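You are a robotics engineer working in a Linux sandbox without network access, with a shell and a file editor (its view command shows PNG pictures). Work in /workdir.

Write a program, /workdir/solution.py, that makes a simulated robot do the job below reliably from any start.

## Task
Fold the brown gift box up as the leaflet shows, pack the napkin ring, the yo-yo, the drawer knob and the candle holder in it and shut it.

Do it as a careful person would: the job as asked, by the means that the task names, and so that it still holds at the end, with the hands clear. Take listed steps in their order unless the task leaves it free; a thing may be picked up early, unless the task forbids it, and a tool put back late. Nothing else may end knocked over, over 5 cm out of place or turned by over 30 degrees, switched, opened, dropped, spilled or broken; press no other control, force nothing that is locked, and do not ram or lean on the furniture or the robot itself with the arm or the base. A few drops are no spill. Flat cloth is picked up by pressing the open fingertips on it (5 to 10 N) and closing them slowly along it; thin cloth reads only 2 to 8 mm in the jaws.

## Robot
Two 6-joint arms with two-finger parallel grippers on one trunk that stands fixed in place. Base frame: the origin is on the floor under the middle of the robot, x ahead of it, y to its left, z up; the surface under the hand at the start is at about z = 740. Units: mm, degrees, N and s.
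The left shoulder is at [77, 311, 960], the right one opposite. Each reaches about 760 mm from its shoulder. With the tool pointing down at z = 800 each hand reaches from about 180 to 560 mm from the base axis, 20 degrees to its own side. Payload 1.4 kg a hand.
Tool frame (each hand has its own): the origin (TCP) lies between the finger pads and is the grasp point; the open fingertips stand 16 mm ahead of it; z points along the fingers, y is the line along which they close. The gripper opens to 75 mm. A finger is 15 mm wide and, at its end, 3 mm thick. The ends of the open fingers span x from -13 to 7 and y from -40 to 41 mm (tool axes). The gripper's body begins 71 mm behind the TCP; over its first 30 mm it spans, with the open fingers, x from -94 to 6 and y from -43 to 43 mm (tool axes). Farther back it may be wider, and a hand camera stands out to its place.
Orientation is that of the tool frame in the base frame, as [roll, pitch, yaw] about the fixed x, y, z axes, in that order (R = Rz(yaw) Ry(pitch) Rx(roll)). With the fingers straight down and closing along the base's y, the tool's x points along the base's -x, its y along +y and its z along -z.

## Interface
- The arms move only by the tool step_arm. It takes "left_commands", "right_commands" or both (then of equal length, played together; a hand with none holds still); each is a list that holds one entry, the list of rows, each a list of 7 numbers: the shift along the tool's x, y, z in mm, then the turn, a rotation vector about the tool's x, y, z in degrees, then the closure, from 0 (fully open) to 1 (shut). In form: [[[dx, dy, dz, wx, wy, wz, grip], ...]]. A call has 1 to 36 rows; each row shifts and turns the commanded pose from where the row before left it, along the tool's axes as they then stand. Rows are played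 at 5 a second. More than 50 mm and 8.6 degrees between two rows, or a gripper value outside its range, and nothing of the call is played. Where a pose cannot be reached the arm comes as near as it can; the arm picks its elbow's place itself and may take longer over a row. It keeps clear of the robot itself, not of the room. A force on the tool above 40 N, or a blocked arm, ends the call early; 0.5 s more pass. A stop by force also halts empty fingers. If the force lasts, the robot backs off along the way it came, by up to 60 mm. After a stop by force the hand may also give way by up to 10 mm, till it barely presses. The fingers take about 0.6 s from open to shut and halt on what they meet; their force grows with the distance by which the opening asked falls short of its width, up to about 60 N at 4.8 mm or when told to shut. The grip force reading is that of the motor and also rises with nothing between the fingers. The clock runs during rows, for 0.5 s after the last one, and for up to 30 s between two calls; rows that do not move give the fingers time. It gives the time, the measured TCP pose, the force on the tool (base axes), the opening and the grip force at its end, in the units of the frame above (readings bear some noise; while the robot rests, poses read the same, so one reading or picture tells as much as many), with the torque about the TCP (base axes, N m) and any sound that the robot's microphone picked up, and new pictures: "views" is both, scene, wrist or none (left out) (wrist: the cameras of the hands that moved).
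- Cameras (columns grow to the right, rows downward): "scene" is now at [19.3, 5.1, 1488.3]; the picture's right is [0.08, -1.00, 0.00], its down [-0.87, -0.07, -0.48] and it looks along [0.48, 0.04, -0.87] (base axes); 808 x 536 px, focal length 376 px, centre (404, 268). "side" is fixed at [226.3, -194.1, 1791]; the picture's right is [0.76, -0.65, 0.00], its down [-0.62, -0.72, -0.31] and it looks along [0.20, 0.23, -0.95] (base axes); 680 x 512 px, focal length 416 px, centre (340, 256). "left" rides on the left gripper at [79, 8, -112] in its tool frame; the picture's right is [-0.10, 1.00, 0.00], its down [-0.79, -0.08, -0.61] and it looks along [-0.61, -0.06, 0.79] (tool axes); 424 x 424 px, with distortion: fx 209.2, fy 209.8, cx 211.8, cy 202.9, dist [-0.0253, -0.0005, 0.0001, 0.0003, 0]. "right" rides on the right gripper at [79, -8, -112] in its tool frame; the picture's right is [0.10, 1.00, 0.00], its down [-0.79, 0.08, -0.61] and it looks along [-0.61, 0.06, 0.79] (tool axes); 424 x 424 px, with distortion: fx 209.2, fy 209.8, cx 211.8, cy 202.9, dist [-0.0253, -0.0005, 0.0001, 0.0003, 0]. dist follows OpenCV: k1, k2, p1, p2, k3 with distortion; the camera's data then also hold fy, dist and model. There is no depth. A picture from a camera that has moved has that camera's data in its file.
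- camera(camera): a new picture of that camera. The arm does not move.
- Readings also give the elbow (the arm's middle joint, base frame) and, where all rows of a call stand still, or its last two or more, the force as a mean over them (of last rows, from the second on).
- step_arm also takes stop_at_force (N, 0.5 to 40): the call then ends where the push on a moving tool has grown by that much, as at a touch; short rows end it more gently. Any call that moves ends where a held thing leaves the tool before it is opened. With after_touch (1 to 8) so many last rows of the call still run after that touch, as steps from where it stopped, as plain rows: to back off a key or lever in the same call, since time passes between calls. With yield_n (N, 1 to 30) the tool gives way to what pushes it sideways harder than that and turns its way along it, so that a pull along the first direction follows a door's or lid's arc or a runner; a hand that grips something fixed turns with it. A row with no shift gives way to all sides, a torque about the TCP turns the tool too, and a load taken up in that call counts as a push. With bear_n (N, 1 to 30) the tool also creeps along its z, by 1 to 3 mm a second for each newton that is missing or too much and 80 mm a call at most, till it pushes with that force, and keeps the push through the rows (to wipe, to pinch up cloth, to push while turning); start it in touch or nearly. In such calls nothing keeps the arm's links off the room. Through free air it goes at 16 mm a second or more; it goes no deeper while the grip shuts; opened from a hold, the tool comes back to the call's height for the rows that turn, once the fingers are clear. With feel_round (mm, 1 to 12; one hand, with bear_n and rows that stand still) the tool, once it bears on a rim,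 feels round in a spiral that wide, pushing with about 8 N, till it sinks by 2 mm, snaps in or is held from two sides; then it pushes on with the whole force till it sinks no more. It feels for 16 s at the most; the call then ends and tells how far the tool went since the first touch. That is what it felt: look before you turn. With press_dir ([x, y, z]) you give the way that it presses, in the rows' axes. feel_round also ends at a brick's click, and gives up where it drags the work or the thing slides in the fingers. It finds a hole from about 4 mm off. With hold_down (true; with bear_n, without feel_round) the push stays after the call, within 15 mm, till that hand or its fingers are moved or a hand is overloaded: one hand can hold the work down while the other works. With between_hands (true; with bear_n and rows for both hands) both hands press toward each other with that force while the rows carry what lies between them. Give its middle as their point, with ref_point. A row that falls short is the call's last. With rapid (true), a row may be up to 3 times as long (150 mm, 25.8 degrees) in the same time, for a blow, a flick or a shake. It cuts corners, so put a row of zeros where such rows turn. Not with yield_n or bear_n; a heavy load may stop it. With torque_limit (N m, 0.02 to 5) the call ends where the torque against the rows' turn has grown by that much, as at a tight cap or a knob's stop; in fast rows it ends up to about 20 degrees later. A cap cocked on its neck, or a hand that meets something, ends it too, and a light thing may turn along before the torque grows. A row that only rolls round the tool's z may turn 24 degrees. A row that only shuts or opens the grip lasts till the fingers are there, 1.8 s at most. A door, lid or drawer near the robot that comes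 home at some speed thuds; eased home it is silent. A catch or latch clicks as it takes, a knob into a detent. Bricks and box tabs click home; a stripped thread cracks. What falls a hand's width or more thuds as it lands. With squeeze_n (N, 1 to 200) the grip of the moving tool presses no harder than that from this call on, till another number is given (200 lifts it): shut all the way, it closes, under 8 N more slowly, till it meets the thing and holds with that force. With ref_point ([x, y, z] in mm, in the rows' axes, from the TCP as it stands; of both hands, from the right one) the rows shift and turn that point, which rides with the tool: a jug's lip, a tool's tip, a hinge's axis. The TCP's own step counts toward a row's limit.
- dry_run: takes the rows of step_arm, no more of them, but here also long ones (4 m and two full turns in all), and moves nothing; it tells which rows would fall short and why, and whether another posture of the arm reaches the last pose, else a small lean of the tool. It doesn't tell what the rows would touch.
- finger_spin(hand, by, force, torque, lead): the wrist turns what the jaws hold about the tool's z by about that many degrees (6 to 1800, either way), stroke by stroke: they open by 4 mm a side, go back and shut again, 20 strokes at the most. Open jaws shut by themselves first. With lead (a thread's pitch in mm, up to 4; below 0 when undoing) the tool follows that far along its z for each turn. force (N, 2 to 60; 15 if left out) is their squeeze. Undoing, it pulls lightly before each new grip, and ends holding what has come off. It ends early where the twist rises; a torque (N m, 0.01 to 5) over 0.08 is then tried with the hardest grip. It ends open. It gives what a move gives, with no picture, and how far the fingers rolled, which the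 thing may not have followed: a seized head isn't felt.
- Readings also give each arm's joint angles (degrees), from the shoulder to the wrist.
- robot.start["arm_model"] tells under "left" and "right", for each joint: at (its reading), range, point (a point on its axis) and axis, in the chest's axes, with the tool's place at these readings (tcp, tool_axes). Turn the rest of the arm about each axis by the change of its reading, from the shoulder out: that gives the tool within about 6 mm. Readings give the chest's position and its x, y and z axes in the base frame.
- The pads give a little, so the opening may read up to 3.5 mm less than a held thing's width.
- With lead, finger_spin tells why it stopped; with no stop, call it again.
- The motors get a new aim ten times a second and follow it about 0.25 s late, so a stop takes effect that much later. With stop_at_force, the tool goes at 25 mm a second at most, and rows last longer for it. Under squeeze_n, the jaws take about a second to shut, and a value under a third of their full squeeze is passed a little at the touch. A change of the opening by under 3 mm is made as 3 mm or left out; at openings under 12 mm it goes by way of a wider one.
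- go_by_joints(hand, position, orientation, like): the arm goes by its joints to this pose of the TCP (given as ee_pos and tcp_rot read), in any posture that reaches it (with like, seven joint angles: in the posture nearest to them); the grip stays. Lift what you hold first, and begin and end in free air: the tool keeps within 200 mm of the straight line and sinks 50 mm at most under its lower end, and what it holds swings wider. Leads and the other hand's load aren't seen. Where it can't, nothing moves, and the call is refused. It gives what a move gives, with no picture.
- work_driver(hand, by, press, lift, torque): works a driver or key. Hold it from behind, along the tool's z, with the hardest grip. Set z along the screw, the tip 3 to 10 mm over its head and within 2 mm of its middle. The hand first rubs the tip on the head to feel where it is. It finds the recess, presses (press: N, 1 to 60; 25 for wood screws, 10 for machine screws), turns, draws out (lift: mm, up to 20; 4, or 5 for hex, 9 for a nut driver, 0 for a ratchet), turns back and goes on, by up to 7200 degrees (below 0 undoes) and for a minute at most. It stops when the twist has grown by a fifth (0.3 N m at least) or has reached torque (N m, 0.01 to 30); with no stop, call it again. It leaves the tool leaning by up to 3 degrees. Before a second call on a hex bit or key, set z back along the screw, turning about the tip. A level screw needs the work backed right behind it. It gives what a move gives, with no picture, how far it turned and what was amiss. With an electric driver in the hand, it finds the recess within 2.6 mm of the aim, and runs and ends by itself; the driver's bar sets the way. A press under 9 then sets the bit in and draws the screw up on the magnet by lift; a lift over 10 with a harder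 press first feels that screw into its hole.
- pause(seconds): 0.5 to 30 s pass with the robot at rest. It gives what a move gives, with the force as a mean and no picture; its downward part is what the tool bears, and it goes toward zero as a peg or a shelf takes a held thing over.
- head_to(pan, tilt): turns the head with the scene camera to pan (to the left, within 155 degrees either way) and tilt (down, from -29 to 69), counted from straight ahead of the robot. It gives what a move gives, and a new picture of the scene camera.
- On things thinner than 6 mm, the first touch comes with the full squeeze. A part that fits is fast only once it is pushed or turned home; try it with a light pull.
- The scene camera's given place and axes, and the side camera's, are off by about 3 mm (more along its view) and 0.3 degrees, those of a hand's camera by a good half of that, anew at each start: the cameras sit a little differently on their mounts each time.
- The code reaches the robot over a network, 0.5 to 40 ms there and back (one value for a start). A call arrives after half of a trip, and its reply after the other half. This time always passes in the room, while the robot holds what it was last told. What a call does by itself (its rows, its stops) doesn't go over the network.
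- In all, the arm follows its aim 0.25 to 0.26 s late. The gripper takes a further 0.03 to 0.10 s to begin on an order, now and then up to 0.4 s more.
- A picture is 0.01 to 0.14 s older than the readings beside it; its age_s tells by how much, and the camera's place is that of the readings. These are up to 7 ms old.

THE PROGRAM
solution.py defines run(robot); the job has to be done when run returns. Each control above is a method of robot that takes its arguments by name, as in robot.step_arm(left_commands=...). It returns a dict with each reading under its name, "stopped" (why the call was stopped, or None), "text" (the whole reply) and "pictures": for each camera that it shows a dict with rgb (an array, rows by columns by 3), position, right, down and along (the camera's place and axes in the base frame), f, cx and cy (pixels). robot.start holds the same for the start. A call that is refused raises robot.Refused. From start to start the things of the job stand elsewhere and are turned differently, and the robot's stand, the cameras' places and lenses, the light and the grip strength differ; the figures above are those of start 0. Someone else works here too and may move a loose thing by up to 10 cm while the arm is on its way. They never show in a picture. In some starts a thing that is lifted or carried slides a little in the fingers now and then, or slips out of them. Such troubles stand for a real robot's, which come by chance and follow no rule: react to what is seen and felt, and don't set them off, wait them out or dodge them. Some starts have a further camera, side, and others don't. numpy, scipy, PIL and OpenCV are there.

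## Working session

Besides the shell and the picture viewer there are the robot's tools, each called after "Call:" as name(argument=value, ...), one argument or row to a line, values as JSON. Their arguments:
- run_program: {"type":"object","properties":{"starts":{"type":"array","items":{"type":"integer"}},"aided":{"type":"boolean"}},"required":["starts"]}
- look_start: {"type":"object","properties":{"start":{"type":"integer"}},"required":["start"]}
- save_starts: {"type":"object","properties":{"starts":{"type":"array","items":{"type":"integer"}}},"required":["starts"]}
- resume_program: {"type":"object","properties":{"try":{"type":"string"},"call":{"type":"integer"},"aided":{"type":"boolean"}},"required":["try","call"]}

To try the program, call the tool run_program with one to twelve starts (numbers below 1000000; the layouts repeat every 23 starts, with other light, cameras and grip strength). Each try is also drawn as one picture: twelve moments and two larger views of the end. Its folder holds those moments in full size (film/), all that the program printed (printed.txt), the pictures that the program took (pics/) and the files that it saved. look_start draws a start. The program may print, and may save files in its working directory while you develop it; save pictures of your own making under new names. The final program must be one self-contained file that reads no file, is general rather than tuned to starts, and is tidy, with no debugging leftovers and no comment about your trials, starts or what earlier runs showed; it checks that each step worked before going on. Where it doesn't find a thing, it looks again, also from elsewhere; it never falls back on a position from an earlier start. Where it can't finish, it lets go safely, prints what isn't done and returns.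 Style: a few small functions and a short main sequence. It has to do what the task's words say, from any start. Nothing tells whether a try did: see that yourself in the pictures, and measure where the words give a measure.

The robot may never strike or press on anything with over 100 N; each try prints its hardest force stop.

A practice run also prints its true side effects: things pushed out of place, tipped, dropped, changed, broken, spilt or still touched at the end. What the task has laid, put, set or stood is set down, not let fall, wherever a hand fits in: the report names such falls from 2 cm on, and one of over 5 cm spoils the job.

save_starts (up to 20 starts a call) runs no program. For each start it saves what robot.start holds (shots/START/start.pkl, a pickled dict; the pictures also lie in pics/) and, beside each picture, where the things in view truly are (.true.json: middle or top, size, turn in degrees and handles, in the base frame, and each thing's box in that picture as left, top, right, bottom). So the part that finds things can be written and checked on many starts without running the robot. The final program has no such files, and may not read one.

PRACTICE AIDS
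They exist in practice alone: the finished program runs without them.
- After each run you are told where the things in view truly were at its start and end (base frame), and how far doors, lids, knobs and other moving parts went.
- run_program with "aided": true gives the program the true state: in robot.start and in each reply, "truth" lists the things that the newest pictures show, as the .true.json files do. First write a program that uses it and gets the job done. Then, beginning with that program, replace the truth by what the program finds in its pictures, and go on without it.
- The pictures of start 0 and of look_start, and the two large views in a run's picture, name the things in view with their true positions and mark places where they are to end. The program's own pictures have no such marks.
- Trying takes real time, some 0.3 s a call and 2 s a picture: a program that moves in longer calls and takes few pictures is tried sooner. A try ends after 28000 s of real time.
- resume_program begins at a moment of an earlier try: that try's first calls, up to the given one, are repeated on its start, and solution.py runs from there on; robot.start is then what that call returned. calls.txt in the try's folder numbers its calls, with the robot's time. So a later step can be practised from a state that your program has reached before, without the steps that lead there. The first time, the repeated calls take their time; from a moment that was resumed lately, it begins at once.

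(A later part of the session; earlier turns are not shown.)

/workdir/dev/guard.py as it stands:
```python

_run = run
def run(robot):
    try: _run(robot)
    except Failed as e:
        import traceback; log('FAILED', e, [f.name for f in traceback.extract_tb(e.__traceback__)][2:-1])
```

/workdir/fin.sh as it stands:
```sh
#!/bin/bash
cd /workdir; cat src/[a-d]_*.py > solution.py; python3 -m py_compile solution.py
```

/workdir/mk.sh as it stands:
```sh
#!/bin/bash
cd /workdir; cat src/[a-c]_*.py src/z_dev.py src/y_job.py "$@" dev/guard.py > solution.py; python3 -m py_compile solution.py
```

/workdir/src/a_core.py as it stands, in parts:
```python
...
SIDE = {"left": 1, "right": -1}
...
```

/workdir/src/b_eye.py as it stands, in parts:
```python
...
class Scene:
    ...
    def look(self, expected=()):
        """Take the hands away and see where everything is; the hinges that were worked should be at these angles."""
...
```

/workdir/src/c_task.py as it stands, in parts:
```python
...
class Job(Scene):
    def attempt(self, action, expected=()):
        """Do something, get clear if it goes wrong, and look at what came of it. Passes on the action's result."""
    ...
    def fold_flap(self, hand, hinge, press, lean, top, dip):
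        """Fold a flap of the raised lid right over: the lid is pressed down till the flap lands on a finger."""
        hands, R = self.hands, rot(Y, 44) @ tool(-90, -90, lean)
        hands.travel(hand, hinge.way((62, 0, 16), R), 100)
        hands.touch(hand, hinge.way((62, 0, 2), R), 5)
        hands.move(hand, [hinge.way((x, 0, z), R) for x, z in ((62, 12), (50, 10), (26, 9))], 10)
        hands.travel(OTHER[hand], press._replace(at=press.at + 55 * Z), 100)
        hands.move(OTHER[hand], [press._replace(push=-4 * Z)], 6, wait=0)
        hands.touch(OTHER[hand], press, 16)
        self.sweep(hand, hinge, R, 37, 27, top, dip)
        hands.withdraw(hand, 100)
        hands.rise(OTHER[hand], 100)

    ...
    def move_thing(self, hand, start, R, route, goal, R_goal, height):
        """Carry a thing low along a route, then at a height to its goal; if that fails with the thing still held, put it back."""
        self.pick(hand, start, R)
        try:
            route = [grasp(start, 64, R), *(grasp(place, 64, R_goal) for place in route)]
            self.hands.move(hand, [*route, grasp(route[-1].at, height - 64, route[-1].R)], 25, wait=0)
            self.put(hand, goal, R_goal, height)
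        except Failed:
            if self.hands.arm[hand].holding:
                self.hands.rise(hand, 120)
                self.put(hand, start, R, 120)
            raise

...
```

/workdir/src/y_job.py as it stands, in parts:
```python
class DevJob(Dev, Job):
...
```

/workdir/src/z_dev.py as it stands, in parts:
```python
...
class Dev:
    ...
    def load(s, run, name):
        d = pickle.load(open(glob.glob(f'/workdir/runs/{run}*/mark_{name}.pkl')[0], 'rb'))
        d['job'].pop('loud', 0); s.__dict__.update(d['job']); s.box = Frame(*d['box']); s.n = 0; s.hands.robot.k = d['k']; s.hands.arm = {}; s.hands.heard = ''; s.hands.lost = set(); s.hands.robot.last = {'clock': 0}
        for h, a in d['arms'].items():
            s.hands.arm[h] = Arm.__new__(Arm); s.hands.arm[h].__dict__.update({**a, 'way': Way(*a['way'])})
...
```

```bash
cd /workdir && for d in runs/135_*; do echo $d; sed -n '/MARK lock_front/,$p' $d/log.txt | grep -E "fold_flap<fold_|fold_wing|fold_lid_flap|crank|#|STOP|TROUBLE" | grep -v "sweep<" | cut -c1-210; done; grep -B3 -A8 STOP runs/135_start5/log.txt | cut -c1-220
```

```text
runs/135_start107
   #40 [317. -61. 273.] (2.8 -0.7 -0.3) [CH NR Y DK]
736s c376 fold_wing left
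749 l fold_flap<fold_wing [-115.  168.    8.] e [-2.  0. -1.] F [-1. -3.  2.] w0.0 
757 r fold_flap<fold_wing [ 11. 147.   8.] e [ 1. -8.  5.] F [ 2. -1. 10.] w0.0 
   crank 27-1:3 27-2:4 27-1:5 27-2:6 27-2:7 36-2:7 53+1:6 70+2:5 82+2:5 90+1:5 100+1:5 82-10:8 71-11:12 65-11:12 107-1:12 142+8:9 169+3:7 171+3:8 171+3:9 171+3:10 170+3:11 169+4:12 169+4:12 169+4:12 169+5:12 16
   #41 [314. -63. 273.] (2.3 -0.1 -0.3) LW=92 [CH NR Y DK]
807s c421 fold_wing right
818 r fold_flap<fold_wing [112. 164.   5.] e [-1. -4. -4.] F [ 1.  4. -2.] w0.0 
826 l fold_flap<fold_wing [-14. 149.   9.] e [-4. -6.  6.] F [-3. -2. 10.] w0.0 
   crank 27-4:3 27-4:4 27-4:5 27-4:6 33-3:6 44+2:6 54+4:6 59+2:6 64+1:7 69-0:7 80-1:7 98-3:6 115-4:5 118-4:6 120-4:7 122-5:7 125-5:8 137-4:8 144-3:8 157-3:8 172-2:7 176-2:7 176-2:8 176-2:9
   #42 [313. -63. 273.] (2.6 -0.2 -0.2) RW=105/100 [CH NR Y DK]
   #43 [342.  -4. 181.] (1.5 0.4 0.6) [CH NR Y DK]
901s c473 fold_lid_flap
912 r fold_flap<fold_lid_flap [  4. 245.   7.] e [ 4. -1. -2.] F [-2.  3. -2.] w0.0 
921 l fold_flap<fold_lid_flap [  8. 145.   5.] e [ 8. -5.  2.] F [ 1. -3.  8.] w0.0 
   crank 27-2:3 27-3:4 28-3:5 31-3:6 36-3:6 46-2:6 53-2:6 56-2:7 58-2:8 62-2:8 65-2:9 73-3:9 81-3:9 94+6:8 94+7:8 94+7:8
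   #44 [341.  -5. 182.] (1.9 0.3 0.3) F=71/64 [CH NR Y DK]
runs/135_start111
   #38 [315. -61. 274.] (1.3 -0.1 -0.2) [CH NR Y DK]
700s c354 fold_wing left
712 l fold_flap<fold_wing [-114.  167.   10.] e [-1. -1.  1.] F [-2. -3.  2.] w0.0 
720 r fold_flap<fold_wing [ 12. 144.   6.] e [  2. -11.   3.] F [ 1. -2.  9.] w0.0 
   crank 27-1:3 27-1:4 27-1:5 27-1:6 27-1:7 39-0:7 88+14:2 129+18:1 118-12:3 121-11:5 141-6:5 158+0:4 172-2:3 183-2:3 184-2:3 183-1:3
   #39 [312. -63. 274.] (1.8 -0.6 -0.2) LW=32 [CH NR Y DK]
758s c386 fold_wing left
770 l fold_flap<fold_wing [-114.  166.    9.] e [-1. -2.  0.] F [-1. -3.  2.] w0.0 
778 r fold_flap<fold_wing [ 14. 138.   2.] e [  4. -17.  -1.] F [ 2. -0.  8.] w0.0 
   crank 35+0:2 45+0:2 54+1:2 55-0:3 56-0:4 57-1:5 59-1:5 61-1:6 62-1:7 65-1:8 72-1:8 82-1:8 123+8:4 140+3:3 152+0:3 165-0:3 175-1:3 176-1:3 176-1:4 176-1:5
   #40 [313. -63. 274.] (2.6 -0.6 -0.2) LW=91 [CH NR Y DK]
819s c422 fold_wing right
830 r fold_flap<fold_wing [112. 160.   7.] e [-1. -8. -2.] F [ 0.  4. -2.] w0.0 
838 l fold_flap<fold_wing [-15. 148.   6.] e [-5. -7.  3.] F [-2. -1. 10.] w0.0 
   crank 27-1:3 27-2:4 27-2:5 27-2:6 30-1:7 44+4:6 60+7:5 69+4:5 67-2:7 67-2:8 68-2:9 73-2:9 75-3:10 86-3:10 105-2:9 133+1:7 143+1:7 157-0:6 173-1:5 176-2:6 176-2:7 177-1:8
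   #41 [313. -65. 274.] (2.8 0.3 0.2) RW=102/101 [CH NR Y DK]
   #42 [340.  -2. 181.] (1.2 0.7 0.5) [CH NR Y DK]
912s c472 fold_lid_flap
922 r fold_flap<fold_lid_flap [  7. 246.   9.] e [ 7. -0.  0.] F [-2.  2. -1.] w0.0 
932 l fold_flap<fold_lid_flap [  8. 144.   4.] e [ 8. -6.  1.] F [ 1. -2.  9.] w0.0 
   crank 27-0:3 27-0:4 30+0:5 35+1:5 40+1:6 49+2:6 57+1:6 59+1:6 62+0:7 65+0:8 68+0:8 73-0:9 84-1:9 94+2:9 94+7:9 94+7:9
   #43 [340.  -5. 181.] (1.6 0.2 0.3) F=67/61 [CH NR Y DK]
runs/135_start13
   #43 [311. -62. 273.] (-1.9 -0.3 0.5) [DK CH NR Y]
868s c433 fold_wing left
880 l fold_flap<fold_wing [-113.  167.    9.] e [ 0. -1. -0.] F [-3. -2.  1.] w0.0 
888 r fold_flap<fold_wing [ 11. 146.   6.] e [ 1. -9.  3.] F [ 2. -3. 10.] w0.0 
   crank 27-3:3 27-4:4 27-4:5 27-4:6 27-4:7 43-2:6 96+20:1 124+6:1 115-13:3 135-4:3 152+0:2 166+0:1 178-1:1 182+1:1 182+1:2
   #44 [308. -66. 273.] (-1.2 -0.4 -0.0) LW=34/37 [DK CH NR Y]
926s c464 fold_wing left
937 l fold_flap<fold_wing [-113.  166.    9.] e [-0. -2.  0.] F [-2. -2.  2.] w0.0 
946 r fold_flap<fold_wing [ 15. 143.   1.] e [  5. -12.  -2.] F [ 1. -3.  8.] w0.0 
   crank 37+0:2 45-0:2 51+0:2 52+1:3 53+1:4 54+0:5 56+0:6 58-0:7 59-0:7 62-1:8 110+12:4 126-11:3 141-4:2 153+2:2 164+1:2 181-2:1 184-1:1 183-0:1
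   #45 [307. -67. 273.] (-1.0 -1.1 0.3) LW=42/44 [DK CH NR Y]
985s c498 fold_wing left
996 l fold_flap<fold_wing [-113.  166.    9.] e [-0. -2. -0.] F [-1. -3.  2.] w0.0 
1004 r fold_flap<fold_wing [ 13. 141.   0.] e [  3. -14.  -3.] F [ 2. -2.  8.] w0.0 
   crank 37-0:2 50-1:1 55-1:2 57-1:3 59-1:3 60-1:4 61-1:5 68-1:5 84+1:5 105+8:3 110+1:4 118-0:4 123-2:4 127-3:5 129-4:6 131-5:6 133-5:7 142-3:7 156-2:7 172-2:6 173-2:7 172-1:8 170-1:9 169-1:11 168-0:12 166+1:12
   #46 [306. -66. 273.] (-1.5 -0.6 0.9) LW=98 [DK CH NR Y]
1056s c546 fold_wing right
1068 r fold_flap<fold_wing [112. 163.   5.] e [-1. -5. -4.] F [ 0.  4. -1.] w0.0 
1076 l fold_flap<fold_wing [-14. 148.   6.] e [-4. -7.  3.] F [-2. -1.  9.] w0.0 
   crank 27-3:3 27-4:4 27-4:5 27-4:6 37-1:6 57+4:5 68+4:4 71+2:5 73-1:6 73-2:7 76-2:8 82-3:8 90-3:8 100-3:8 115-2:7 126-2:7 132-3:7 138-3:8 154-5:7 170-4:6 178-4:6 179-3:7 178-3:8
   #47 [306. -67. 273.] (-0.9 -0.6 0.1) RW=101/100 [DK CH NR Y]
   #48 [339.  -6. 180.] (-1.4 0.5 0.4) [DK CH NR Y]
1150s c597 fold_lid_flap
1161 r fold_flap<fold_lid_flap [  5. 246.   7.] e [ 5. -0. -2.] F [-1.  2. -2.] w0.0 
1170 l fold_flap<fold_lid_flap [  8. 144.   3.] e [ 8. -6.  0.] F [ 2. -3.  7.] w0.0 
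   crank 27-2:3 27-2:4 27-2:5 27-2:6 29-2:7 32-0:7 38+0:8 48+1:8 61+3:7 71-1:7 81-1:7 94-1:7 94-1:7 94-1:7
   #49 [339.  -7. 181.] (-1.7 0.9 0.3) F=50/48 [DK CH NR Y]
runs/135_start5
   #40 [312. -62. 273.] (0.8 -0.7 -0.2) [CH NR Y DK]
731s c366 fold_wing left
742 l fold_flap<fold_wing [-113.  166.    8.] e [-0. -2. -1.] F [-1. -3.  1.] w0.0 
751 r fold_flap<fold_wing [ 12. 150.   5.] e [ 2. -5.  2.] F [ 2. -2.  9.] w0.0 
   crank 27-3:3 27-3:4 27-3:5 27-3:6 31-2:7 53+2:5 124+28:1 122-11:2 123-13:3 141-3:2 154+2:2 157+4:3 177-2:1 184-2:2 185-1:2
   #41 [310. -63. 273.] (1.2 -0.4 0.1) LW=31 [DK CH NR Y]
788s c397 fold_wing left
799 l fold_flap<fold_wing [-113.  167.    8.] e [ 0. -1. -1.] F [-2. -3.  2.] w0.0 
808 r fold_flap<fold_wing [ 14. 146.  -0.] e [ 4. -9. -3.] F [ 1. -2.  8.] w0.0 
   crank 37-1:2 44-1:2 54+1:2 59+1:2 60-0:3 60-0:4 61-0:5 63-1:6 69-1:6 75-1:7 79-1:7 85-1:8 107+1:6 127+3:5 139+1:5 152-1:4 163-1:4 175-1:4 178-1:4 177-0:5 176+0:6
   #42 [310. -63. 273.] (0.8 -0.1 -0.2) LW=91 [DK CH NR Y]
849s c434 fold_wing right
860 r fold_flap<fold_wing [113. 165.   4.] e [ 0. -3. -5.] F [ 1.  4. -3.] w0.0 
868 l fold_flap<fold_wing [-14. 148.   8.] e [-4. -7.  5.] F [-3. -1.  9.] w0.0 
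   crank 27-2:3 27-3:4 27-3:5 28-3:6 41-1:5 54+2:5 57+0:6 57+0:7 61-0:7 71-1:7 85-1:7 101-3:6 116-2:5 122-2:5 128-3:6 132-4:6 136-4:7 142-4:7 156-5:7 173-3:6 176-2:6 175-2:8 174-2:9
   #43 [308. -62. 273.] (1.8 -0.3 -0.4) RW=103/100 [DK CH NR Y]
   #44 [338.  -7. 180.] (1.0 -0.4 -0.1) [DK CH NR Y]
942s c485 fold_lid_flap
953 r fold_flap<fold_lid_flap [  3. 246.   7.] e [ 3. -0. -2.] F [-3.  2. -2.] w0.0 
962 l fold_flap<fold_lid_flap [  6. 145.   4.] e [ 6. -5.  1.] F [-0. -2.  8.] w0.0 
   crank 27-1:3 27-2:4 27-1:5 29-1:6 34-1:6 40-0:7 48+0:7 55-1:7 63-1:7 71-2:7 80-2:7 88-3:7 94-3:7 94+2:7
   #45 [338.  -8. 181.] (0.7 0.1 -0.3) F=61/58 [DK CH NR Y]
72s c46 clear_away napkin ring
   picked l [246. 227.] true [250. 224.] tilt 10 w42
   TEXT ['move_thing', 'park'] ['stopped in row 3 (left hand): the held thing left the tool; the commanded pose is now the measured one']
88 l move_thing<park [-201.  -23.   65.] e [2. 2. 1.] F [ 0. -1. -2.] w21.7 STOP
   TROUBLE an arm was stopped
   #14 [331.  41. 287.] (0.0 0.0 0.0) [NR CH Y DK]
96s c62 clear_away candle holder
   picked r [ 280. -194.] true [ 281. -197.] tilt 0 w32
   #16 [331.  41. 287.] (0.0 0.1 0.0) [CH NR Y DK]
130s c84 clear_away napkin ring
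   picked l [273. 223.] true [277. 222.] tilt 0 w42
   hover error l [-2. -4. -1.]
```

```bash
cd /workdir && python3 - <<'EOF'
import glob
for d in sorted(glob.glob('runs/129_*')+glob.glob('runs/124_*')):
    L=[l.split() for l in open(d+'/calls.txt')]
    cams=[(int(l[0]),float(l[1])) for l in L if l[3]=='camera']
    seg=[(b[0]-a[0],round(b[1]-a[1])) for a,b in zip(cams,cams[1:]) if a[1]>560]
    print(d[5:],' '.join(f'{n}/{t}' for n,t in seg))
EOF
grep -h -A3 "fold_wing left" runs/12[0-8]_*/log.txt | grep -o "LW=[0-9]*" | tr '\n' ' '
```

```text
124_start100 11/24 53/75 50/72 12/29 31/52 4/5 16/27 4/5 17/29 2/3 1/0 3/5 1/0 5/8 6/9 2/3 1/0 3/5 1/0 5/8 6/10 2/3 1/0 3/5 1/0 5/7 6/10 2/3 1/0 3/5 1/0 5/8 6/10 2/3 1/0 3/5 1/0 5/7 6/10 2/3 1/0 3/5 1/0 5/7 6/10
124_start101 43/90 11/24 38/63 48/72 12/30 31/54 4/5 17/29 4/5 17/29 4/5 16/31 4/5 17/31 59/108
124_start102 12/30 43/88 11/24 49/73 50/73 12/30 30/51 4/5 17/29 4/5 17/29 4/5 17/32 4/5 17/31 48/95
124_start103 12/30 11/22 12/30 44/91 11/24 38/63 54/78 38/62 12/29 29/51 3/4 11/18 4/5 17/29 4/5 16/28 4/5 17/32 4/4 17/31 58/106
124_start104 40/87 10/23 52/76 50/73 12/30 30/52 4/5 17/29 4/5 16/26 4/5 17/29 4/5 13/27 4/4 16/30 58/106
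124_start105 20/56 19/56 12/30 11/22 12/29 42/89 11/24 49/72 49/73 12/30 29/51 4/5 15/26 4/5 16/28 4/5 17/31 4/5 17/31 58/105
124_start106 12/30 43/90 11/25 51/74 38/61 12/30 31/52 4/5 17/31 4/5 17/29 3/4 17/33 4/5 17/30 59/106
124_start107 12/30 42/87 11/24 46/69 12/21 50/73 12/30 31/52 4/5 17/28 4/5 17/29 4/5 16/30 4/5 17/30 49/96
124_start108 11/29 46/92 11/24 46/70 49/72 12/30 30/52 4/5 16/28 4/5 17/30 4/5 17/32 4/4 17/31 59/107
124_start109 40/87 11/24 48/72 49/72 12/30 32/54 4/5 17/28 4/5 17/30 4/4 15/30 4/5 13/26 51/98
129_start110 11/22 12/30 42/88 11/24 48/71 47/71 12/30 31/52 4/5 17/28 4/5 16/28 4/5 17/31 4/5 17/29 57/104
129_start111 40/86 11/24 41/64 12/21 51/74 12/30 30/52 4/5 17/28 4/5 17/29 4/5 15/30 4/5 15/29 49/96
129_start112 11/24 48/72 51/74 12/29 31/52 4/5 16/28 4/5 17/28 4/5 17/31 4/5 17/30 57/103
129_start113 12/30 42/90 11/24 47/72 49/73 12/30 31/53 4/5 17/29 4/5 17/29 4/5 16/30 3/4 16/26 3/4 15/28 56/103
129_start114 11/22 12/30 41/87 11/24 52/75 50/73 12/30 30/52 4/5 16/28 4/5 9/17 4/5 17/29 3/4 16/30 4/5 16/30 57/104
129_start115 12/30 44/94 11/25 33/59 44/69 39/64 12/30 31/54 3/4 12/23 4/5 16/29 4/5 17/32 4/5 17/31 58/106
129_start116 11/22 12/30 43/89 11/24 37/61 39/63 12/29 30/52 4/5 15/26 4/5 16/28 4/4 17/31 4/5 17/31 49/96
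129_start117 11/22 12/31 41/89 11/24 52/76 50/74 12/30 31/53 4/5 17/29 4/5 17/29 4/5 17/32 4/5 17/31 50/98
129_start118 11/23 11/29 41/89 11/25 36/61 49/73 12/30 32/55 4/5 16/28 4/5 17/29 4/5 17/32 4/5 16/30 54/102
129_start119 11/23 11/30 40/89 11/26 38/63 49/74 11/29 32/55 4/5 16/28 4/5 17/29 4/5 17/32 4/5 17/31 50/99
129_start120 11/31 44/93 11/25 39/64 50/75 12/30 31/54 4/5 15/27 4/5 3/6 4/5 17/30 4/5 17/32 4/5 17/31 49/98
129_start121 12/30 11/22 12/30 43/92 10/24 50/73 39/63 12/30 31/53 3/4 3/6 4/5 14/25 4/5 16/27 4/5 17/32 4/5 17/31 48/96
LW=47 LW=49 LW=91 LW=91 LW=91 LW=42 LW=96 LW=97 LW=90 LW=98 LW=95 
```

```bash
cd /workdir && sed -i 's/((62, 12), (50, 10), (26, 9))\], 10)/((62, 12), (50, 10), (26, 9), (26, 4))], 10)/' src/c_task.py && grep -n "(26, 4)" src/c_task.py && tail -n 8 dev/f[3-7].py && cat > dev/f9.py <<'EOF'
def run(robot):
    j = DevJob(robot)
    p = np.array(robot.start['left_ee_pos']) if 'left_ee_pos' in robot.start else None
    j.load(*CASE); j.loud = ('fold_wing', 'fold_lid_flap'); j.look()
    for hand in SIDE: j.attempt(partial(j.fold_wing, hand), {f"{hand} wing": 96})
EOF
echo "CASE = ('135_start111', 'c354')" > dev/case.py; ./mk.sh dev/case.py dev/f9.py
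```

```text
297:        hands.move(hand, [hinge.way((x, 0, z), R) for x, z in ((62, 12), (50, 10), (26, 9), (26, 4))], 10)
==> dev/f3.py <==
def run(robot):
    j = DevJob(robot); H = j.hands; j.clear()
    for f in (FOLDING_POSE, FOLDING_POSE.sub(0,-12), FOLDING_POSE.sub(0,12), FOLDING_POSE.sub(12,0,4),FOLDING_POSE.sub(-12,0,-4)):
        for a in (70,85):
            j.va={'left side':a,'right side':a}
            log(f.origin,f.yaw,a,*stage(j,f,lambda:j.fold_ears('left'),lambda:j.fold_ears('right'),lambda:j.crease_end(1)))
    H.verbose=1; j.box=FOLDING_POSE; j.fold_ears('left'); j.fold_ears('right')

==> dev/f4.py <==
        F, P, Q = FOLDING_POSE.side(hand), PACKING_POSE, ROLLING_POSE
        V = [F.way((114, 0, 55), tool(-90, 0, 25)), F.way((140, 0, 55), tool(-90, 0, 40)), F.way((90, -80, 55), rot(Y, 25) @ tool(-90, -90, 6)), WING_POSE.side(hand).way((110, 160, 55), rot(Y, 44) @ tool(-90, -90, 18))]
        if hand == 'left': V += [Q.side(hand).sub(55, -HALF_DEPTH, -90).way((0, 0, 55), rot(X, -22) @ tool(90, 0, 5)), P.way((-18, -54, 60), tool(0, -85, 62))]
        else: V += [Q.way((55, -53, 55), tool(-90, 0, 25)), P.sub(15, HALF_DEPTH, 90).way((-60, 0, 70), tool(-90, 0, 10))]
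        V += [P.way((0, 0, 60), tool(-55))]
        for w in V: H.move(hand, [w._replace(at=w.at + 30 * Z), w]); shot(hand, 'val')
        H.withdraw(hand)
    pickle.dump((D, (*j.box.origin[:2], j.box.yaw), j.T['box']), open('cal.pkl', 'wb'))

==> dev/f5.py <==
        for h in SIDE: j.fold_wing(h); H.clear()
        j.box = PACKING_POSE.sub(*d); j.fold_lid_flap(); H.clear()
        for lid in (0, 50, 80): j.folds['lid'] = lid; j.shut(); H.clear()
    j.box = PACKING_POSE
    for n in PLACES:
        for f in ((0,0),(50,-25),(-50,30),(-55,-25),(55,30),(-45,45)):
            j.repack(n, np.array(f)); H.clear()
    log(H.worst)

==> dev/f6.py <==
        row = [*map(float, (p1 - p0) @ R0), *map(float, rotvec(R0.T @ R1)), 1 - way.gap / 75]
        t = robot.dry_run(right_commands=[[row]])['text']
        bad = 'short' in t and 'no row' not in t.lower()
        if shown < 3: log(t[:600]); shown += 1
        return t
    for x in (230, 183, 170):
        ok(grasp(np.array([x, -157, TABLE]), 22, tool(180, 180, -30), 75))
    j.picture('right'); j.picture('scene')

==> dev/f7.py <==
def run(robot):
    j = DevJob(robot); H = j.hands; j.load('125_start100', 'c541')
    r = robot.pause(seconds=0.5); H.read(r)
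    for a in H.arm.values(): a.restart(75)
    H.lost = {'left', 'right'}; j.look()
    for n in ('napkin ring', 'yo-yo'): PLACES[n + '_'] = PLACES.pop(n)
    for n in ('napkin ring', 'yo-yo'): PLACES.pop(n + '_')
    j.pack_things(); j.shut_lid()
```

Call:
resume_program(
  try="135_start111",
  call=354,
  aided=true,
)

```text
start 111: the program ran to its end; ended at 835 s after 88 calls; force stops 0; side effects: none; picture: runs/136_start111/film.png
truly, at the start (base frame, mm): brown gift box middle [347.0, -32.0, 741.0], turned -79.0 degrees; napkin ring middle [329.0, 215.0, 754.0], turned -133.0 degrees; brown gift box inside top [349.0, -31.0, 743.0], turned -79.0 degrees; yo-yo middle [467.0, 254.0, 754.0], turned -50.0 degrees; drawer knob middle [250.0, -196.0, 753.0], turned -14.0 degrees; candle holder middle [285.0, -392.0, 753.0], turned -139.0 degrees; brown gift box left side middle [325.0, 80.0, 741.0], turned to 0.0 degrees (shut 90.0, open 0.0); brown gift box right side middle [369.0, -144.0, 741.0], turned to 0.0 degrees (shut 90.0, open 0.0); brown gift box right front ear middle [284.0, -160.0, 741.0], turned to -0.0 degrees (shut 90.0, open 0.0); brown gift box left back ear middle [408.0, 96.0, 741.0], turned to 0.0 degrees (shut 90.0, open 0.0); brown gift box left front ear middle [240.0, 64.0, 741.0], turned to -0.0 degrees (shut 90.0, open 0.0); brown gift box right back ear middle [451.0, -128.0, 741.0], turned to 0.0 degrees (shut 90.0, open 0.0); brown gift box back wall middle [430.0, -16.0, 741.0], turned to -0.0 degrees (shut 90.0, open 0.0); brown gift box front wall middle [264.0, -48.0, 741.0], turned to -0.0 degrees (shut 90.0, open 0.0); brown gift box left lid wing middle [490.0, 102.0, 741.0], turned to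 0.0 degrees (shut 90.0, open 0.0); brown gift box wall top middle [239.0, -53.0, 741.0], turned to -0.0 degrees (shut 90.0, open 0.0)
truly, at the end (base frame, mm): brown gift box middle [311.0, -63.0, 741.0], turned -86.0 degrees; napkin ring middle [352.0, 283.0, 754.0], turned -134.0 degrees; brown gift box inside top [313.0, -63.0, 743.0], turned -86.0 degrees; yo-yo middle [467.0, 254.0, 754.0], turned -50.0 degrees; drawer knob middle [351.0, -442.0, 753.0], turned -14.0 degrees; candle holder middle [428.0, -444.0, 753.0], turned -138.0 degrees; brown gift box right side middle [317.0, -155.0, 764.0], turned to 89.0 degrees (shut 90.0, open 0.0); brown gift box right front ear middle [257.0, -130.0, 764.0], turned to 89.6 degrees (shut 90.0, open 0.0); brown gift box right back ear middle [375.0, -125.0, 764.0], turned to 87.5 degrees (shut 90.0, open 0.0); box leaflet middle [653.0, 342.0, 873.0], turned -80.0 degrees; brown gift box right lid wing middle [473.0, -136.0, 788.0], turned to 103.4 degrees (shut 90.0, open 0.0); brown gift box wall top middle [253.0, -67.0, 787.0], turned to 87.8 degrees (shut 90.0, open 0.0); brown gift box inner wall middle [257.0, -67.0, 765.0], turned to 91.3 degrees (shut 90.0, open 0.0); brown gift box front wall middle [250.0, -67.0, 764.0], turned to 89.3 degrees (shut 90.0, open 0.0); brown gift box back wall middle [395.0, -58.0, 748.0], turned to 17.1 degrees (shut 90.0, open 0.0); brown gift box left side middle [305.0, 29.0, 764.0], turned to 89.0 degrees (shut 90.0, open 0.0)
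truly, parts that move: brown gift box left side turns from 90 (shut) to 0 (open) degrees: 0 at the start, -0.1 to 141.7 on the way, 89 at the end; brown gift box right side turns from 90 (shut) to 0 (open) degrees: 0 at the start, -0.1 to 141 on the way, 89 at the end; brown gift box right front ear turns from 90 (shut) to 0 (open) degrees: -0 at the start, -13.7 to 159.6 on the way, 89.6 at the end; brown gift box left back ear turns from 90 (shut) to 0 (open) degrees: 0 at the start, -15 to 167.4 on the way, 88.2 at the end; brown gift box left front ear turns from 90 (shut) to 0 (open) degrees: -0 at the start, -15 to 164.2 on the way, 89.6 at the end; brown gift box right back ear turns from 90 (shut) to 0 (open) degrees: 0 at the start, -13.6 to 166.1 on the way, 87.5 at the end; brown gift box back wall turns from 90 (shut) to 0 (open) degrees: -0 at the start, -0.2 to 29.4 on the way, 17.1 at the end; brown gift box front wall turns from 90 (shut) to 0 (open) degrees: -0 at the start, -0 to 90.5 on the way, 89.3 at the end
```

```bash
cd /workdir && echo "CASE = ('135_start13', 'c433')" > dev/case.py; ./mk.sh dev/case.py dev/f9.py
```

```text
(no output)
```

Call:
resume_program(
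  try="135_start13",
  call=433,
  aided=true,
)

```text
start 13: the program ran to its end; ended at 994 s after 77 calls; force stops 0; side effects: none; picture: runs/137_start13/film.png
truly, at the start (base frame, mm): brown gift box middle [426.0, -241.0, 741.0], turned 86.0 degrees; napkin ring middle [550.0, -31.0, 754.0], turned 88.0 degrees; brown gift box inside top [425.0, -241.0, 743.0], turned 86.0 degrees; yo-yo middle [536.0, 98.0, 754.0], turned 177.0 degrees; drawer knob middle [673.0, -316.0, 753.0], turned 163.0 degrees; candle holder middle [380.0, -446.0, 753.0], turned -84.0 degrees; brown gift box left lid wing middle [253.0, -331.0, 741.0], turned to 0.0 degrees (shut 90.0, open 0.0); brown gift box left back ear middle [334.0, -348.0, 741.0], turned to 0.0 degrees (shut 90.0, open 0.0); brown gift box lid middle [264.0, -228.0, 741.0], turned to -0.0 degrees (shut 90.0, open 0.0); brown gift box back wall middle [342.0, -234.0, 741.0], turned to -0.0 degrees (shut 90.0, open 0.0); brown gift box left side middle [418.0, -355.0, 741.0], turned to 0.0 degrees (shut 90.0, open 0.0); brown gift box lid flap middle [189.0, -223.0, 741.0], turned to -0.0 degrees (shut 90.0, open 0.0); brown gift box right lid wing middle [269.0, -125.0, 741.0], turned to 0.0 degrees (shut 90.0, open 0.0); brown gift box left front ear middle [504.0, -361.0, 741.0], turned to -0.0 degrees (shut 90.0, open 0.0); brown gift box right back ear middle [352.0, -121.0, 741.0], turned to 0.0 degrees (shut 90.0, open 0.0); brown gift box front wall middle [510.0, -247.0, 741.0], turned to -0.0 degrees (shut 90.0, open 0.0)
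truly, at the end (base frame, mm): brown gift box middle [309.0, -65.0, 741.0], turned -87.0 degrees; napkin ring middle [423.0, 287.0, 754.0], turned 121.0 degrees; brown gift box inside top [311.0, -65.0, 743.0], turned -87.0 degrees; yo-yo middle [341.0, 287.0, 754.0], turned -163.0 degrees; drawer knob middle [512.0, -465.0, 753.0], turned 146.0 degrees; candle holder middle [380.0, -446.0, 753.0], turned -84.0 degrees; brown gift box right side middle [314.0, -157.0, 764.0], turned to 89.1 degrees (shut 90.0, open 0.0); brown gift box right front ear middle [254.0, -132.0, 764.0], turned to 89.6 degrees (shut 90.0, open 0.0); brown gift box right back ear middle [371.0, -128.0, 764.0], turned to 88.9 degrees (shut 90.0, open 0.0); brown gift box right lid wing middle [470.0, -141.0, 787.0], turned to 99.6 degrees (shut 90.0, open 0.0); brown gift box wall top middle [250.0, -69.0, 787.0], turned to 88.3 degrees (shut 90.0, open 0.0); brown gift box inner wall middle [254.0, -68.0, 765.0], turned to 90.8 degrees (shut 90.0, open 0.0); brown gift box front wall middle [247.0, -69.0, 764.0], turned to 89.3 degrees (shut 90.0, open 0.0); brown gift box back wall middle [392.0, -61.0, 748.0], turned to 16.9 degrees (shut 90.0, open 0.0); brown gift box left side middle [304.0, 26.0, 764.0], turned to 89.1 degrees (shut 90.0, open 0.0); brown gift box lid middle [468.0, -56.0, 771.0], turned to 0.0 degrees (shut 90.0, open 0.0)
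truly, parts that move: brown gift box left lid wing turns from 90 (shut) to 0 (open) degrees: 0 at the start, 0 to 172 on the way, 100 at the end; brown gift box left back ear turns from 90 (shut) to 0 (open) degrees: 0 at the start, -28 to 162.5 on the way, 84.3 at the end; brown gift box lid turns from 90 (shut) to 0 (open) degrees: -0 at the start, -0.5 to 1.1 on the way, 0 at the end; brown gift box back wall turns from 90 (shut) to 0 (open) degrees: -0 at the start, -0.1 to 29.4 on the way, 16.9 at the end; brown gift box left side turns from 90 (shut) to 0 (open) degrees: 0 at the start, -0.1 to 146.9 on the way, 89.1 at the end; brown gift box lid flap turns from 90 (shut) to 0 (open) degrees: -0 at the start, -0 to 0.1 on the way, 0.1 at the end; brown gift box right lid wing turns from 90 (shut) to 0 (open) degrees: 0 at the start, 0 to 172 on the way, 99.6 at the end; brown gift box left front ear turns from 90 (shut) to 0 (open) degrees: -0 at the start, -28 to 162.7 on the way, 89.6 at the end
```

```bash
cd /workdir && echo "CASE = ('135_start5', 'c366')" > dev/case.py; ./mk.sh dev/case.py dev/f9.py
```

```text
(no output)
```

Call:
resume_program(
  try="135_start5",
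  call=366,
  aided=true,
)

```text
start 5: the program ran to its end; ended at 872 s after 93 calls; force stops 0; side effects: none; picture: runs/138_start5/film.png
truly, at the start (base frame, mm): brown gift box middle [337.0, 38.0, 741.0], turned -73.0 degrees; napkin ring middle [250.0, 224.0, 754.0], turned 79.0 degrees; brown gift box inside top [338.0, 39.0, 743.0], turned -73.0 degrees; yo-yo middle [374.0, 356.0, 754.0], turned -119.0 degrees; drawer knob middle [444.0, -117.0, 753.0], turned -161.0 degrees; candle holder middle [281.0, -197.0, 753.0], turned -131.0 degrees; brown gift box left side middle [303.0, 147.0, 741.0], turned to 0.0 degrees (shut 90.0, open 0.0); brown gift box left back ear middle [383.0, 172.0, 741.0], turned to 0.0 degrees (shut 90.0, open 0.0); brown gift box right front ear middle [288.0, -96.0, 741.0], turned to -0.0 degrees (shut 90.0, open 0.0); brown gift box front wall middle [256.0, 13.0, 741.0], turned to -0.0 degrees (shut 90.0, open 0.0); brown gift box wall top middle [232.0, 5.0, 741.0], turned to -0.0 degrees (shut 90.0, open 0.0); brown gift box inner wall middle [207.0, -2.0, 741.0], turned to 0.0 degrees (shut 90.0, open 0.0); brown gift box right side middle [371.0, -71.0, 741.0], turned to 0.0 degrees (shut 90.0, open 0.0); brown gift box left front ear middle [220.0, 121.0, 741.0], turned to -0.0 degrees (shut 90.0, open 0.0); brown gift box left lid wing middle [465.0, 186.0, 741.0], turned to 0.0 degrees (shut 90.0, open 0.0); brown gift box back wall middle [417.0, 63.0, 741.0], turned to -0.0 degrees (shut 90.0, open 0.0)
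truly, at the end (base frame, mm): brown gift box middle [313.0, -64.0, 741.0], turned -87.0 degrees; napkin ring middle [424.0, 285.0, 754.0], turned 80.0 degrees; brown gift box inside top [315.0, -64.0, 743.0], turned -87.0 degrees; yo-yo middle [374.0, 356.0, 754.0], turned -119.0 degrees; drawer knob middle [421.0, -451.0, 753.0], turned -161.0 degrees; candle holder middle [341.0, -448.0, 753.0], turned -131.0 degrees; brown gift box right side middle [318.0, -156.0, 764.0], turned to 89.2 degrees (shut 90.0, open 0.0); brown gift box right front ear middle [258.0, -130.0, 764.0], turned to 89.6 degrees (shut 90.0, open 0.0); brown gift box right back ear middle [376.0, -128.0, 764.0], turned to 88.0 degrees (shut 90.0, open 0.0); brown gift box right lid wing middle [474.0, -140.0, 787.0], turned to 103.4 degrees (shut 90.0, open 0.0); brown gift box wall top middle [255.0, -67.0, 787.0], turned to 89.0 degrees (shut 90.0, open 0.0); brown gift box inner wall middle [259.0, -67.0, 765.0], turned to 90.0 degrees (shut 90.0, open 0.0); brown gift box front wall middle [252.0, -67.0, 764.0], turned to 89.3 degrees (shut 90.0, open 0.0); box leaflet middle [710.0, 379.0, 873.0], turned -72.0 degrees; brown gift box back wall middle [397.0, -60.0, 748.0], turned to 16.8 degrees (shut 90.0, open 0.0); brown gift box left side middle [309.0, 27.0, 764.0], turned to 89.1 degrees (shut 90.0, open 0.0)
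truly, parts that move: brown gift box left side turns from 90 (shut) to 0 (open) degrees: 0 at the start, -0.1 to 139.1 on the way, 89.1 at the end; brown gift box left back ear turns from 90 (shut) to 0 (open) degrees: 0 at the start, -9.6 to 169 on the way, 89.1 at the end; brown gift box right front ear turns from 90 (shut) to 0 (open) degrees: -0 at the start, -8.3 to 159.9 on the way, 89.6 at the end; brown gift box front wall turns from 90 (shut) to 0 (open) degrees: -0 at the start, -0 to 89.8 on the way, 89.3 at the end; brown gift box wall top turns from 90 (shut) to 0 (open) degrees: -0 at the start, -0.4 to 97.6 on the way, 89 at the end; brown gift box inner wall turns from 90 (shut) to 0 (open) degrees: 0 at the start, -0.2 to 107.9 on the way, 90 at the end; brown gift box right side turns from 90 (shut) to 0 (open) degrees: 0 at the start, -0.1 to 138.5 on the way, 89.2 at the end; brown gift box left front ear turns from 90 (shut) to 0 (open) degrees: -0 at the start, -9.6 to 161.9 on the way, 89.6 at the end
```

```bash
cd /workdir && for d in runs/13[678]_*; do echo $d; grep -E "fold_flap<fold_|fold_wing|fold_lid_flap|crank|#|STOP|TROUBLE|height" $d/log.txt | grep -v "sweep<" | cut -c1-200; done
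```

```text
runs/136_start111
   #0 [315. -61. 274.] (1.4 -0.0 -0.3) [CH NR Y DK]
0s c355 fold_wing left
   height l 1.8
712 l fold_flap<fold_wing [-114.  167.    4.] e [-1. -1. -0.] F [-1. -2.  1.] w0.0 
720 r fold_flap<fold_wing [ 12. 143.   7.] e [  2. -12.   4.] F [ 1. -0.  8.] w0.0 
   height r -0.3
   crank 27-4:3 28-2:4 28-1:5 32-0:5 38+0:6 48+2:6 56+3:6 57+2:7 59+1:7 66+0:8 71-0:8 96-0:6 126+7:4 142+1:3 153-1:3 163-2:3 174-2:3 178-1:3 179-0:4 178+0:5
   #1 [314. -63. 274.] (2.2 0.0 -0.1) LW=95 [CH NR Y DK]
761s c391 fold_wing right
   height r 2.3
772 r fold_flap<fold_wing [113. 164.   5.] e [ 0. -4.  1.] F [1. 0. 1.] w0.0 
781 l fold_flap<fold_wing [-16. 146.   7.] e [-6. -9.  4.] F [-2. -3. 11.] w0.0 
   height l -1.7
   crank 27-4:3 27-4:4 29-2:5 33-1:5 40+0:6 47+1:6 54+3:6 60+2:6 63+2:7 67+1:8 75+1:8 91+0:7 101-1:7 109-2:7 115-2:7 119-2:8 123-3:8 126-3:9 129-4:10 137-3:10 146-5:10 161-6:9 173-5:9 175-6:9 175-5:10
   #2 [312. -62. 274.] (2.8 -0.2 -0.4) RW=107/103 [CH NR Y DK]
runs/137_start13
   #0 [311. -62. 273.] (-1.8 -0.4 0.6) [DK CH NR Y]
0s c434 fold_wing left
   height l 1.7
880 l fold_flap<fold_wing [-113.  167.    3.] e [ 0. -1. -1.] F [-3. -3.  0.] w0.0 
888 r fold_flap<fold_wing [ 11. 146.   7.] e [ 1. -9.  4.] F [ 3. -3. 12.] w0.0 
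   height r -5.0
   crank 27-5:3 31-3:4 35-2:4 41-1:4 48+0:5 56+2:5 57+2:6 64+1:6 70+1:6 81+0:6 89+0:6 95+1:6 119+2:5 134-0:4 144-2:4 154-3:4 160-2:4 167-2:4 176-2:4 176-1:5 175-1:7
   #1 [308. -66. 273.] (-0.9 -1.1 -0.1) LW=91 [DK CH NR Y]
930s c471 fold_wing right
   height r -1.2
941 r fold_flap<fold_wing [113. 164.   1.] e [ 0. -4. -3.] F [ 2. -1.  3.] w0.0 
950 l fold_flap<fold_wing [-15. 145.   6.] e [ -5. -10.   3.] F [-2. -1.  8.] w0.0 
   height l -4.3
   crank 27-5:3 27-3:4 27-3:5 30-2:6 35-1:6 37-1:7 42+1:7 53+3:7 76+2:6 83+1:6 83-2:7 85-2:8 91-3:8 96-4:8 108-3:8 121-3:8 128-3:8 135-3:8 147-4:8 164-4:7 178-3:6 179-3:7 178-3:8
   #2 [308. -67. 273.] (-1.0 -0.9 0.6) RW=101/100 [DK CH NR Y]
runs/138_start5
   #0 [312. -62. 273.] (0.8 -0.6 -0.2) [CH NR Y DK]
0s c367 fold_wing left
   height l 2.9
742 l fold_flap<fold_wing [-113.  166.    3.] e [-0. -2. -1.] F [-1. -3.  1.] w0.0 
750 r fold_flap<fold_wing [ 11. 149.   6.] e [ 1. -6.  3.] F [ 2. -2.  9.] w0.0 
   height r -3.9
   crank 27-5:3 29-2:4 31-1:5 35-1:5 42+1:5 51+3:5 58+4:6 66+2:6 69+2:6 80+1:6 89+2:6 99+2:6 99-8:7 94-9:8 92-10:10 134+5:7 149+8:7 170+2:5 173+2:6 173+2:7 172+2:8 171+2:9 170+3:11 169+3:12 168+3:12 1
   #1 [310. -63. 273.] (1.4 -0.8 0.0) LW=100 [DK CH NR Y]
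801s c413 fold_wing right
   height r 0.6
812 r fold_flap<fold_wing [113. 168.   3.] e [-0. -0. -1.] F [-0.  0.  1.] w0.0 
821 l fold_flap<fold_wing [-14. 148.   9.] e [-4. -7.  6.] F [-4. -2.  9.] w0.0 
   height l -3.7
   crank 27-5:3 27-4:4 30-3:5 31-2:6 37-1:6 43-0:6 52+1:6 57+0:7 58-1:8 61-1:8 69-2:8 86-3:7 108-1:6 123+1:5 133-0:5 138-0:6 159-3:4 173-3:4 174-3:5 174-3:6 173-3:7 172-3:8 171-3:9 170-3:11 169-2:12 1
   #2 [309. -62. 273.] (1.8 -0.7 -0.4) RW=99/103 [DK CH NR Y]
```

```bash
cd /workdir && sed -i 's/to its goal; if that fails with the thing still held, put it back\./to its goal; after a mishap, put it back if still held./' src/c_task.py && ./fin.sh && cp solution.py dev/final_v3.py && diff solution.py dev/final_v2.py; grep -n -i -E "trial|debug|truth|open\(|pickle|log\(\"|start [0-9]" solution.py; python3 -m pyflakes solution.py 2>&1 | head
```

```text
160d159
<         self.holding = self.width > 15 and reading[self.hand + "_finger_force"] > 5
1001c1000
<         hands.move(hand, [hinge.way((x, 0, z), R) for x, z in ((62, 12), (50, 10), (26, 9), (26, 4))], 10)
---
>         hands.move(hand, [hinge.way((x, 0, z), R) for x, z in ((62, 10), (50, 6), (26, 6))], 10)
1110c1109
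<         """Carry a thing low along a route, then at a height to its goal; after a mishap, put it back if still held."""
---
>         """Carry a thing low along a route, then at a height to its goal; if that fails, put it back."""
1117c1116
<             if self.hands.arm[hand].holding:
---
>             if self.hands.arm[hand].width > 15 and self.hands.arm[hand].way.gap == 0:
python3.13: No module named pyflakes
```

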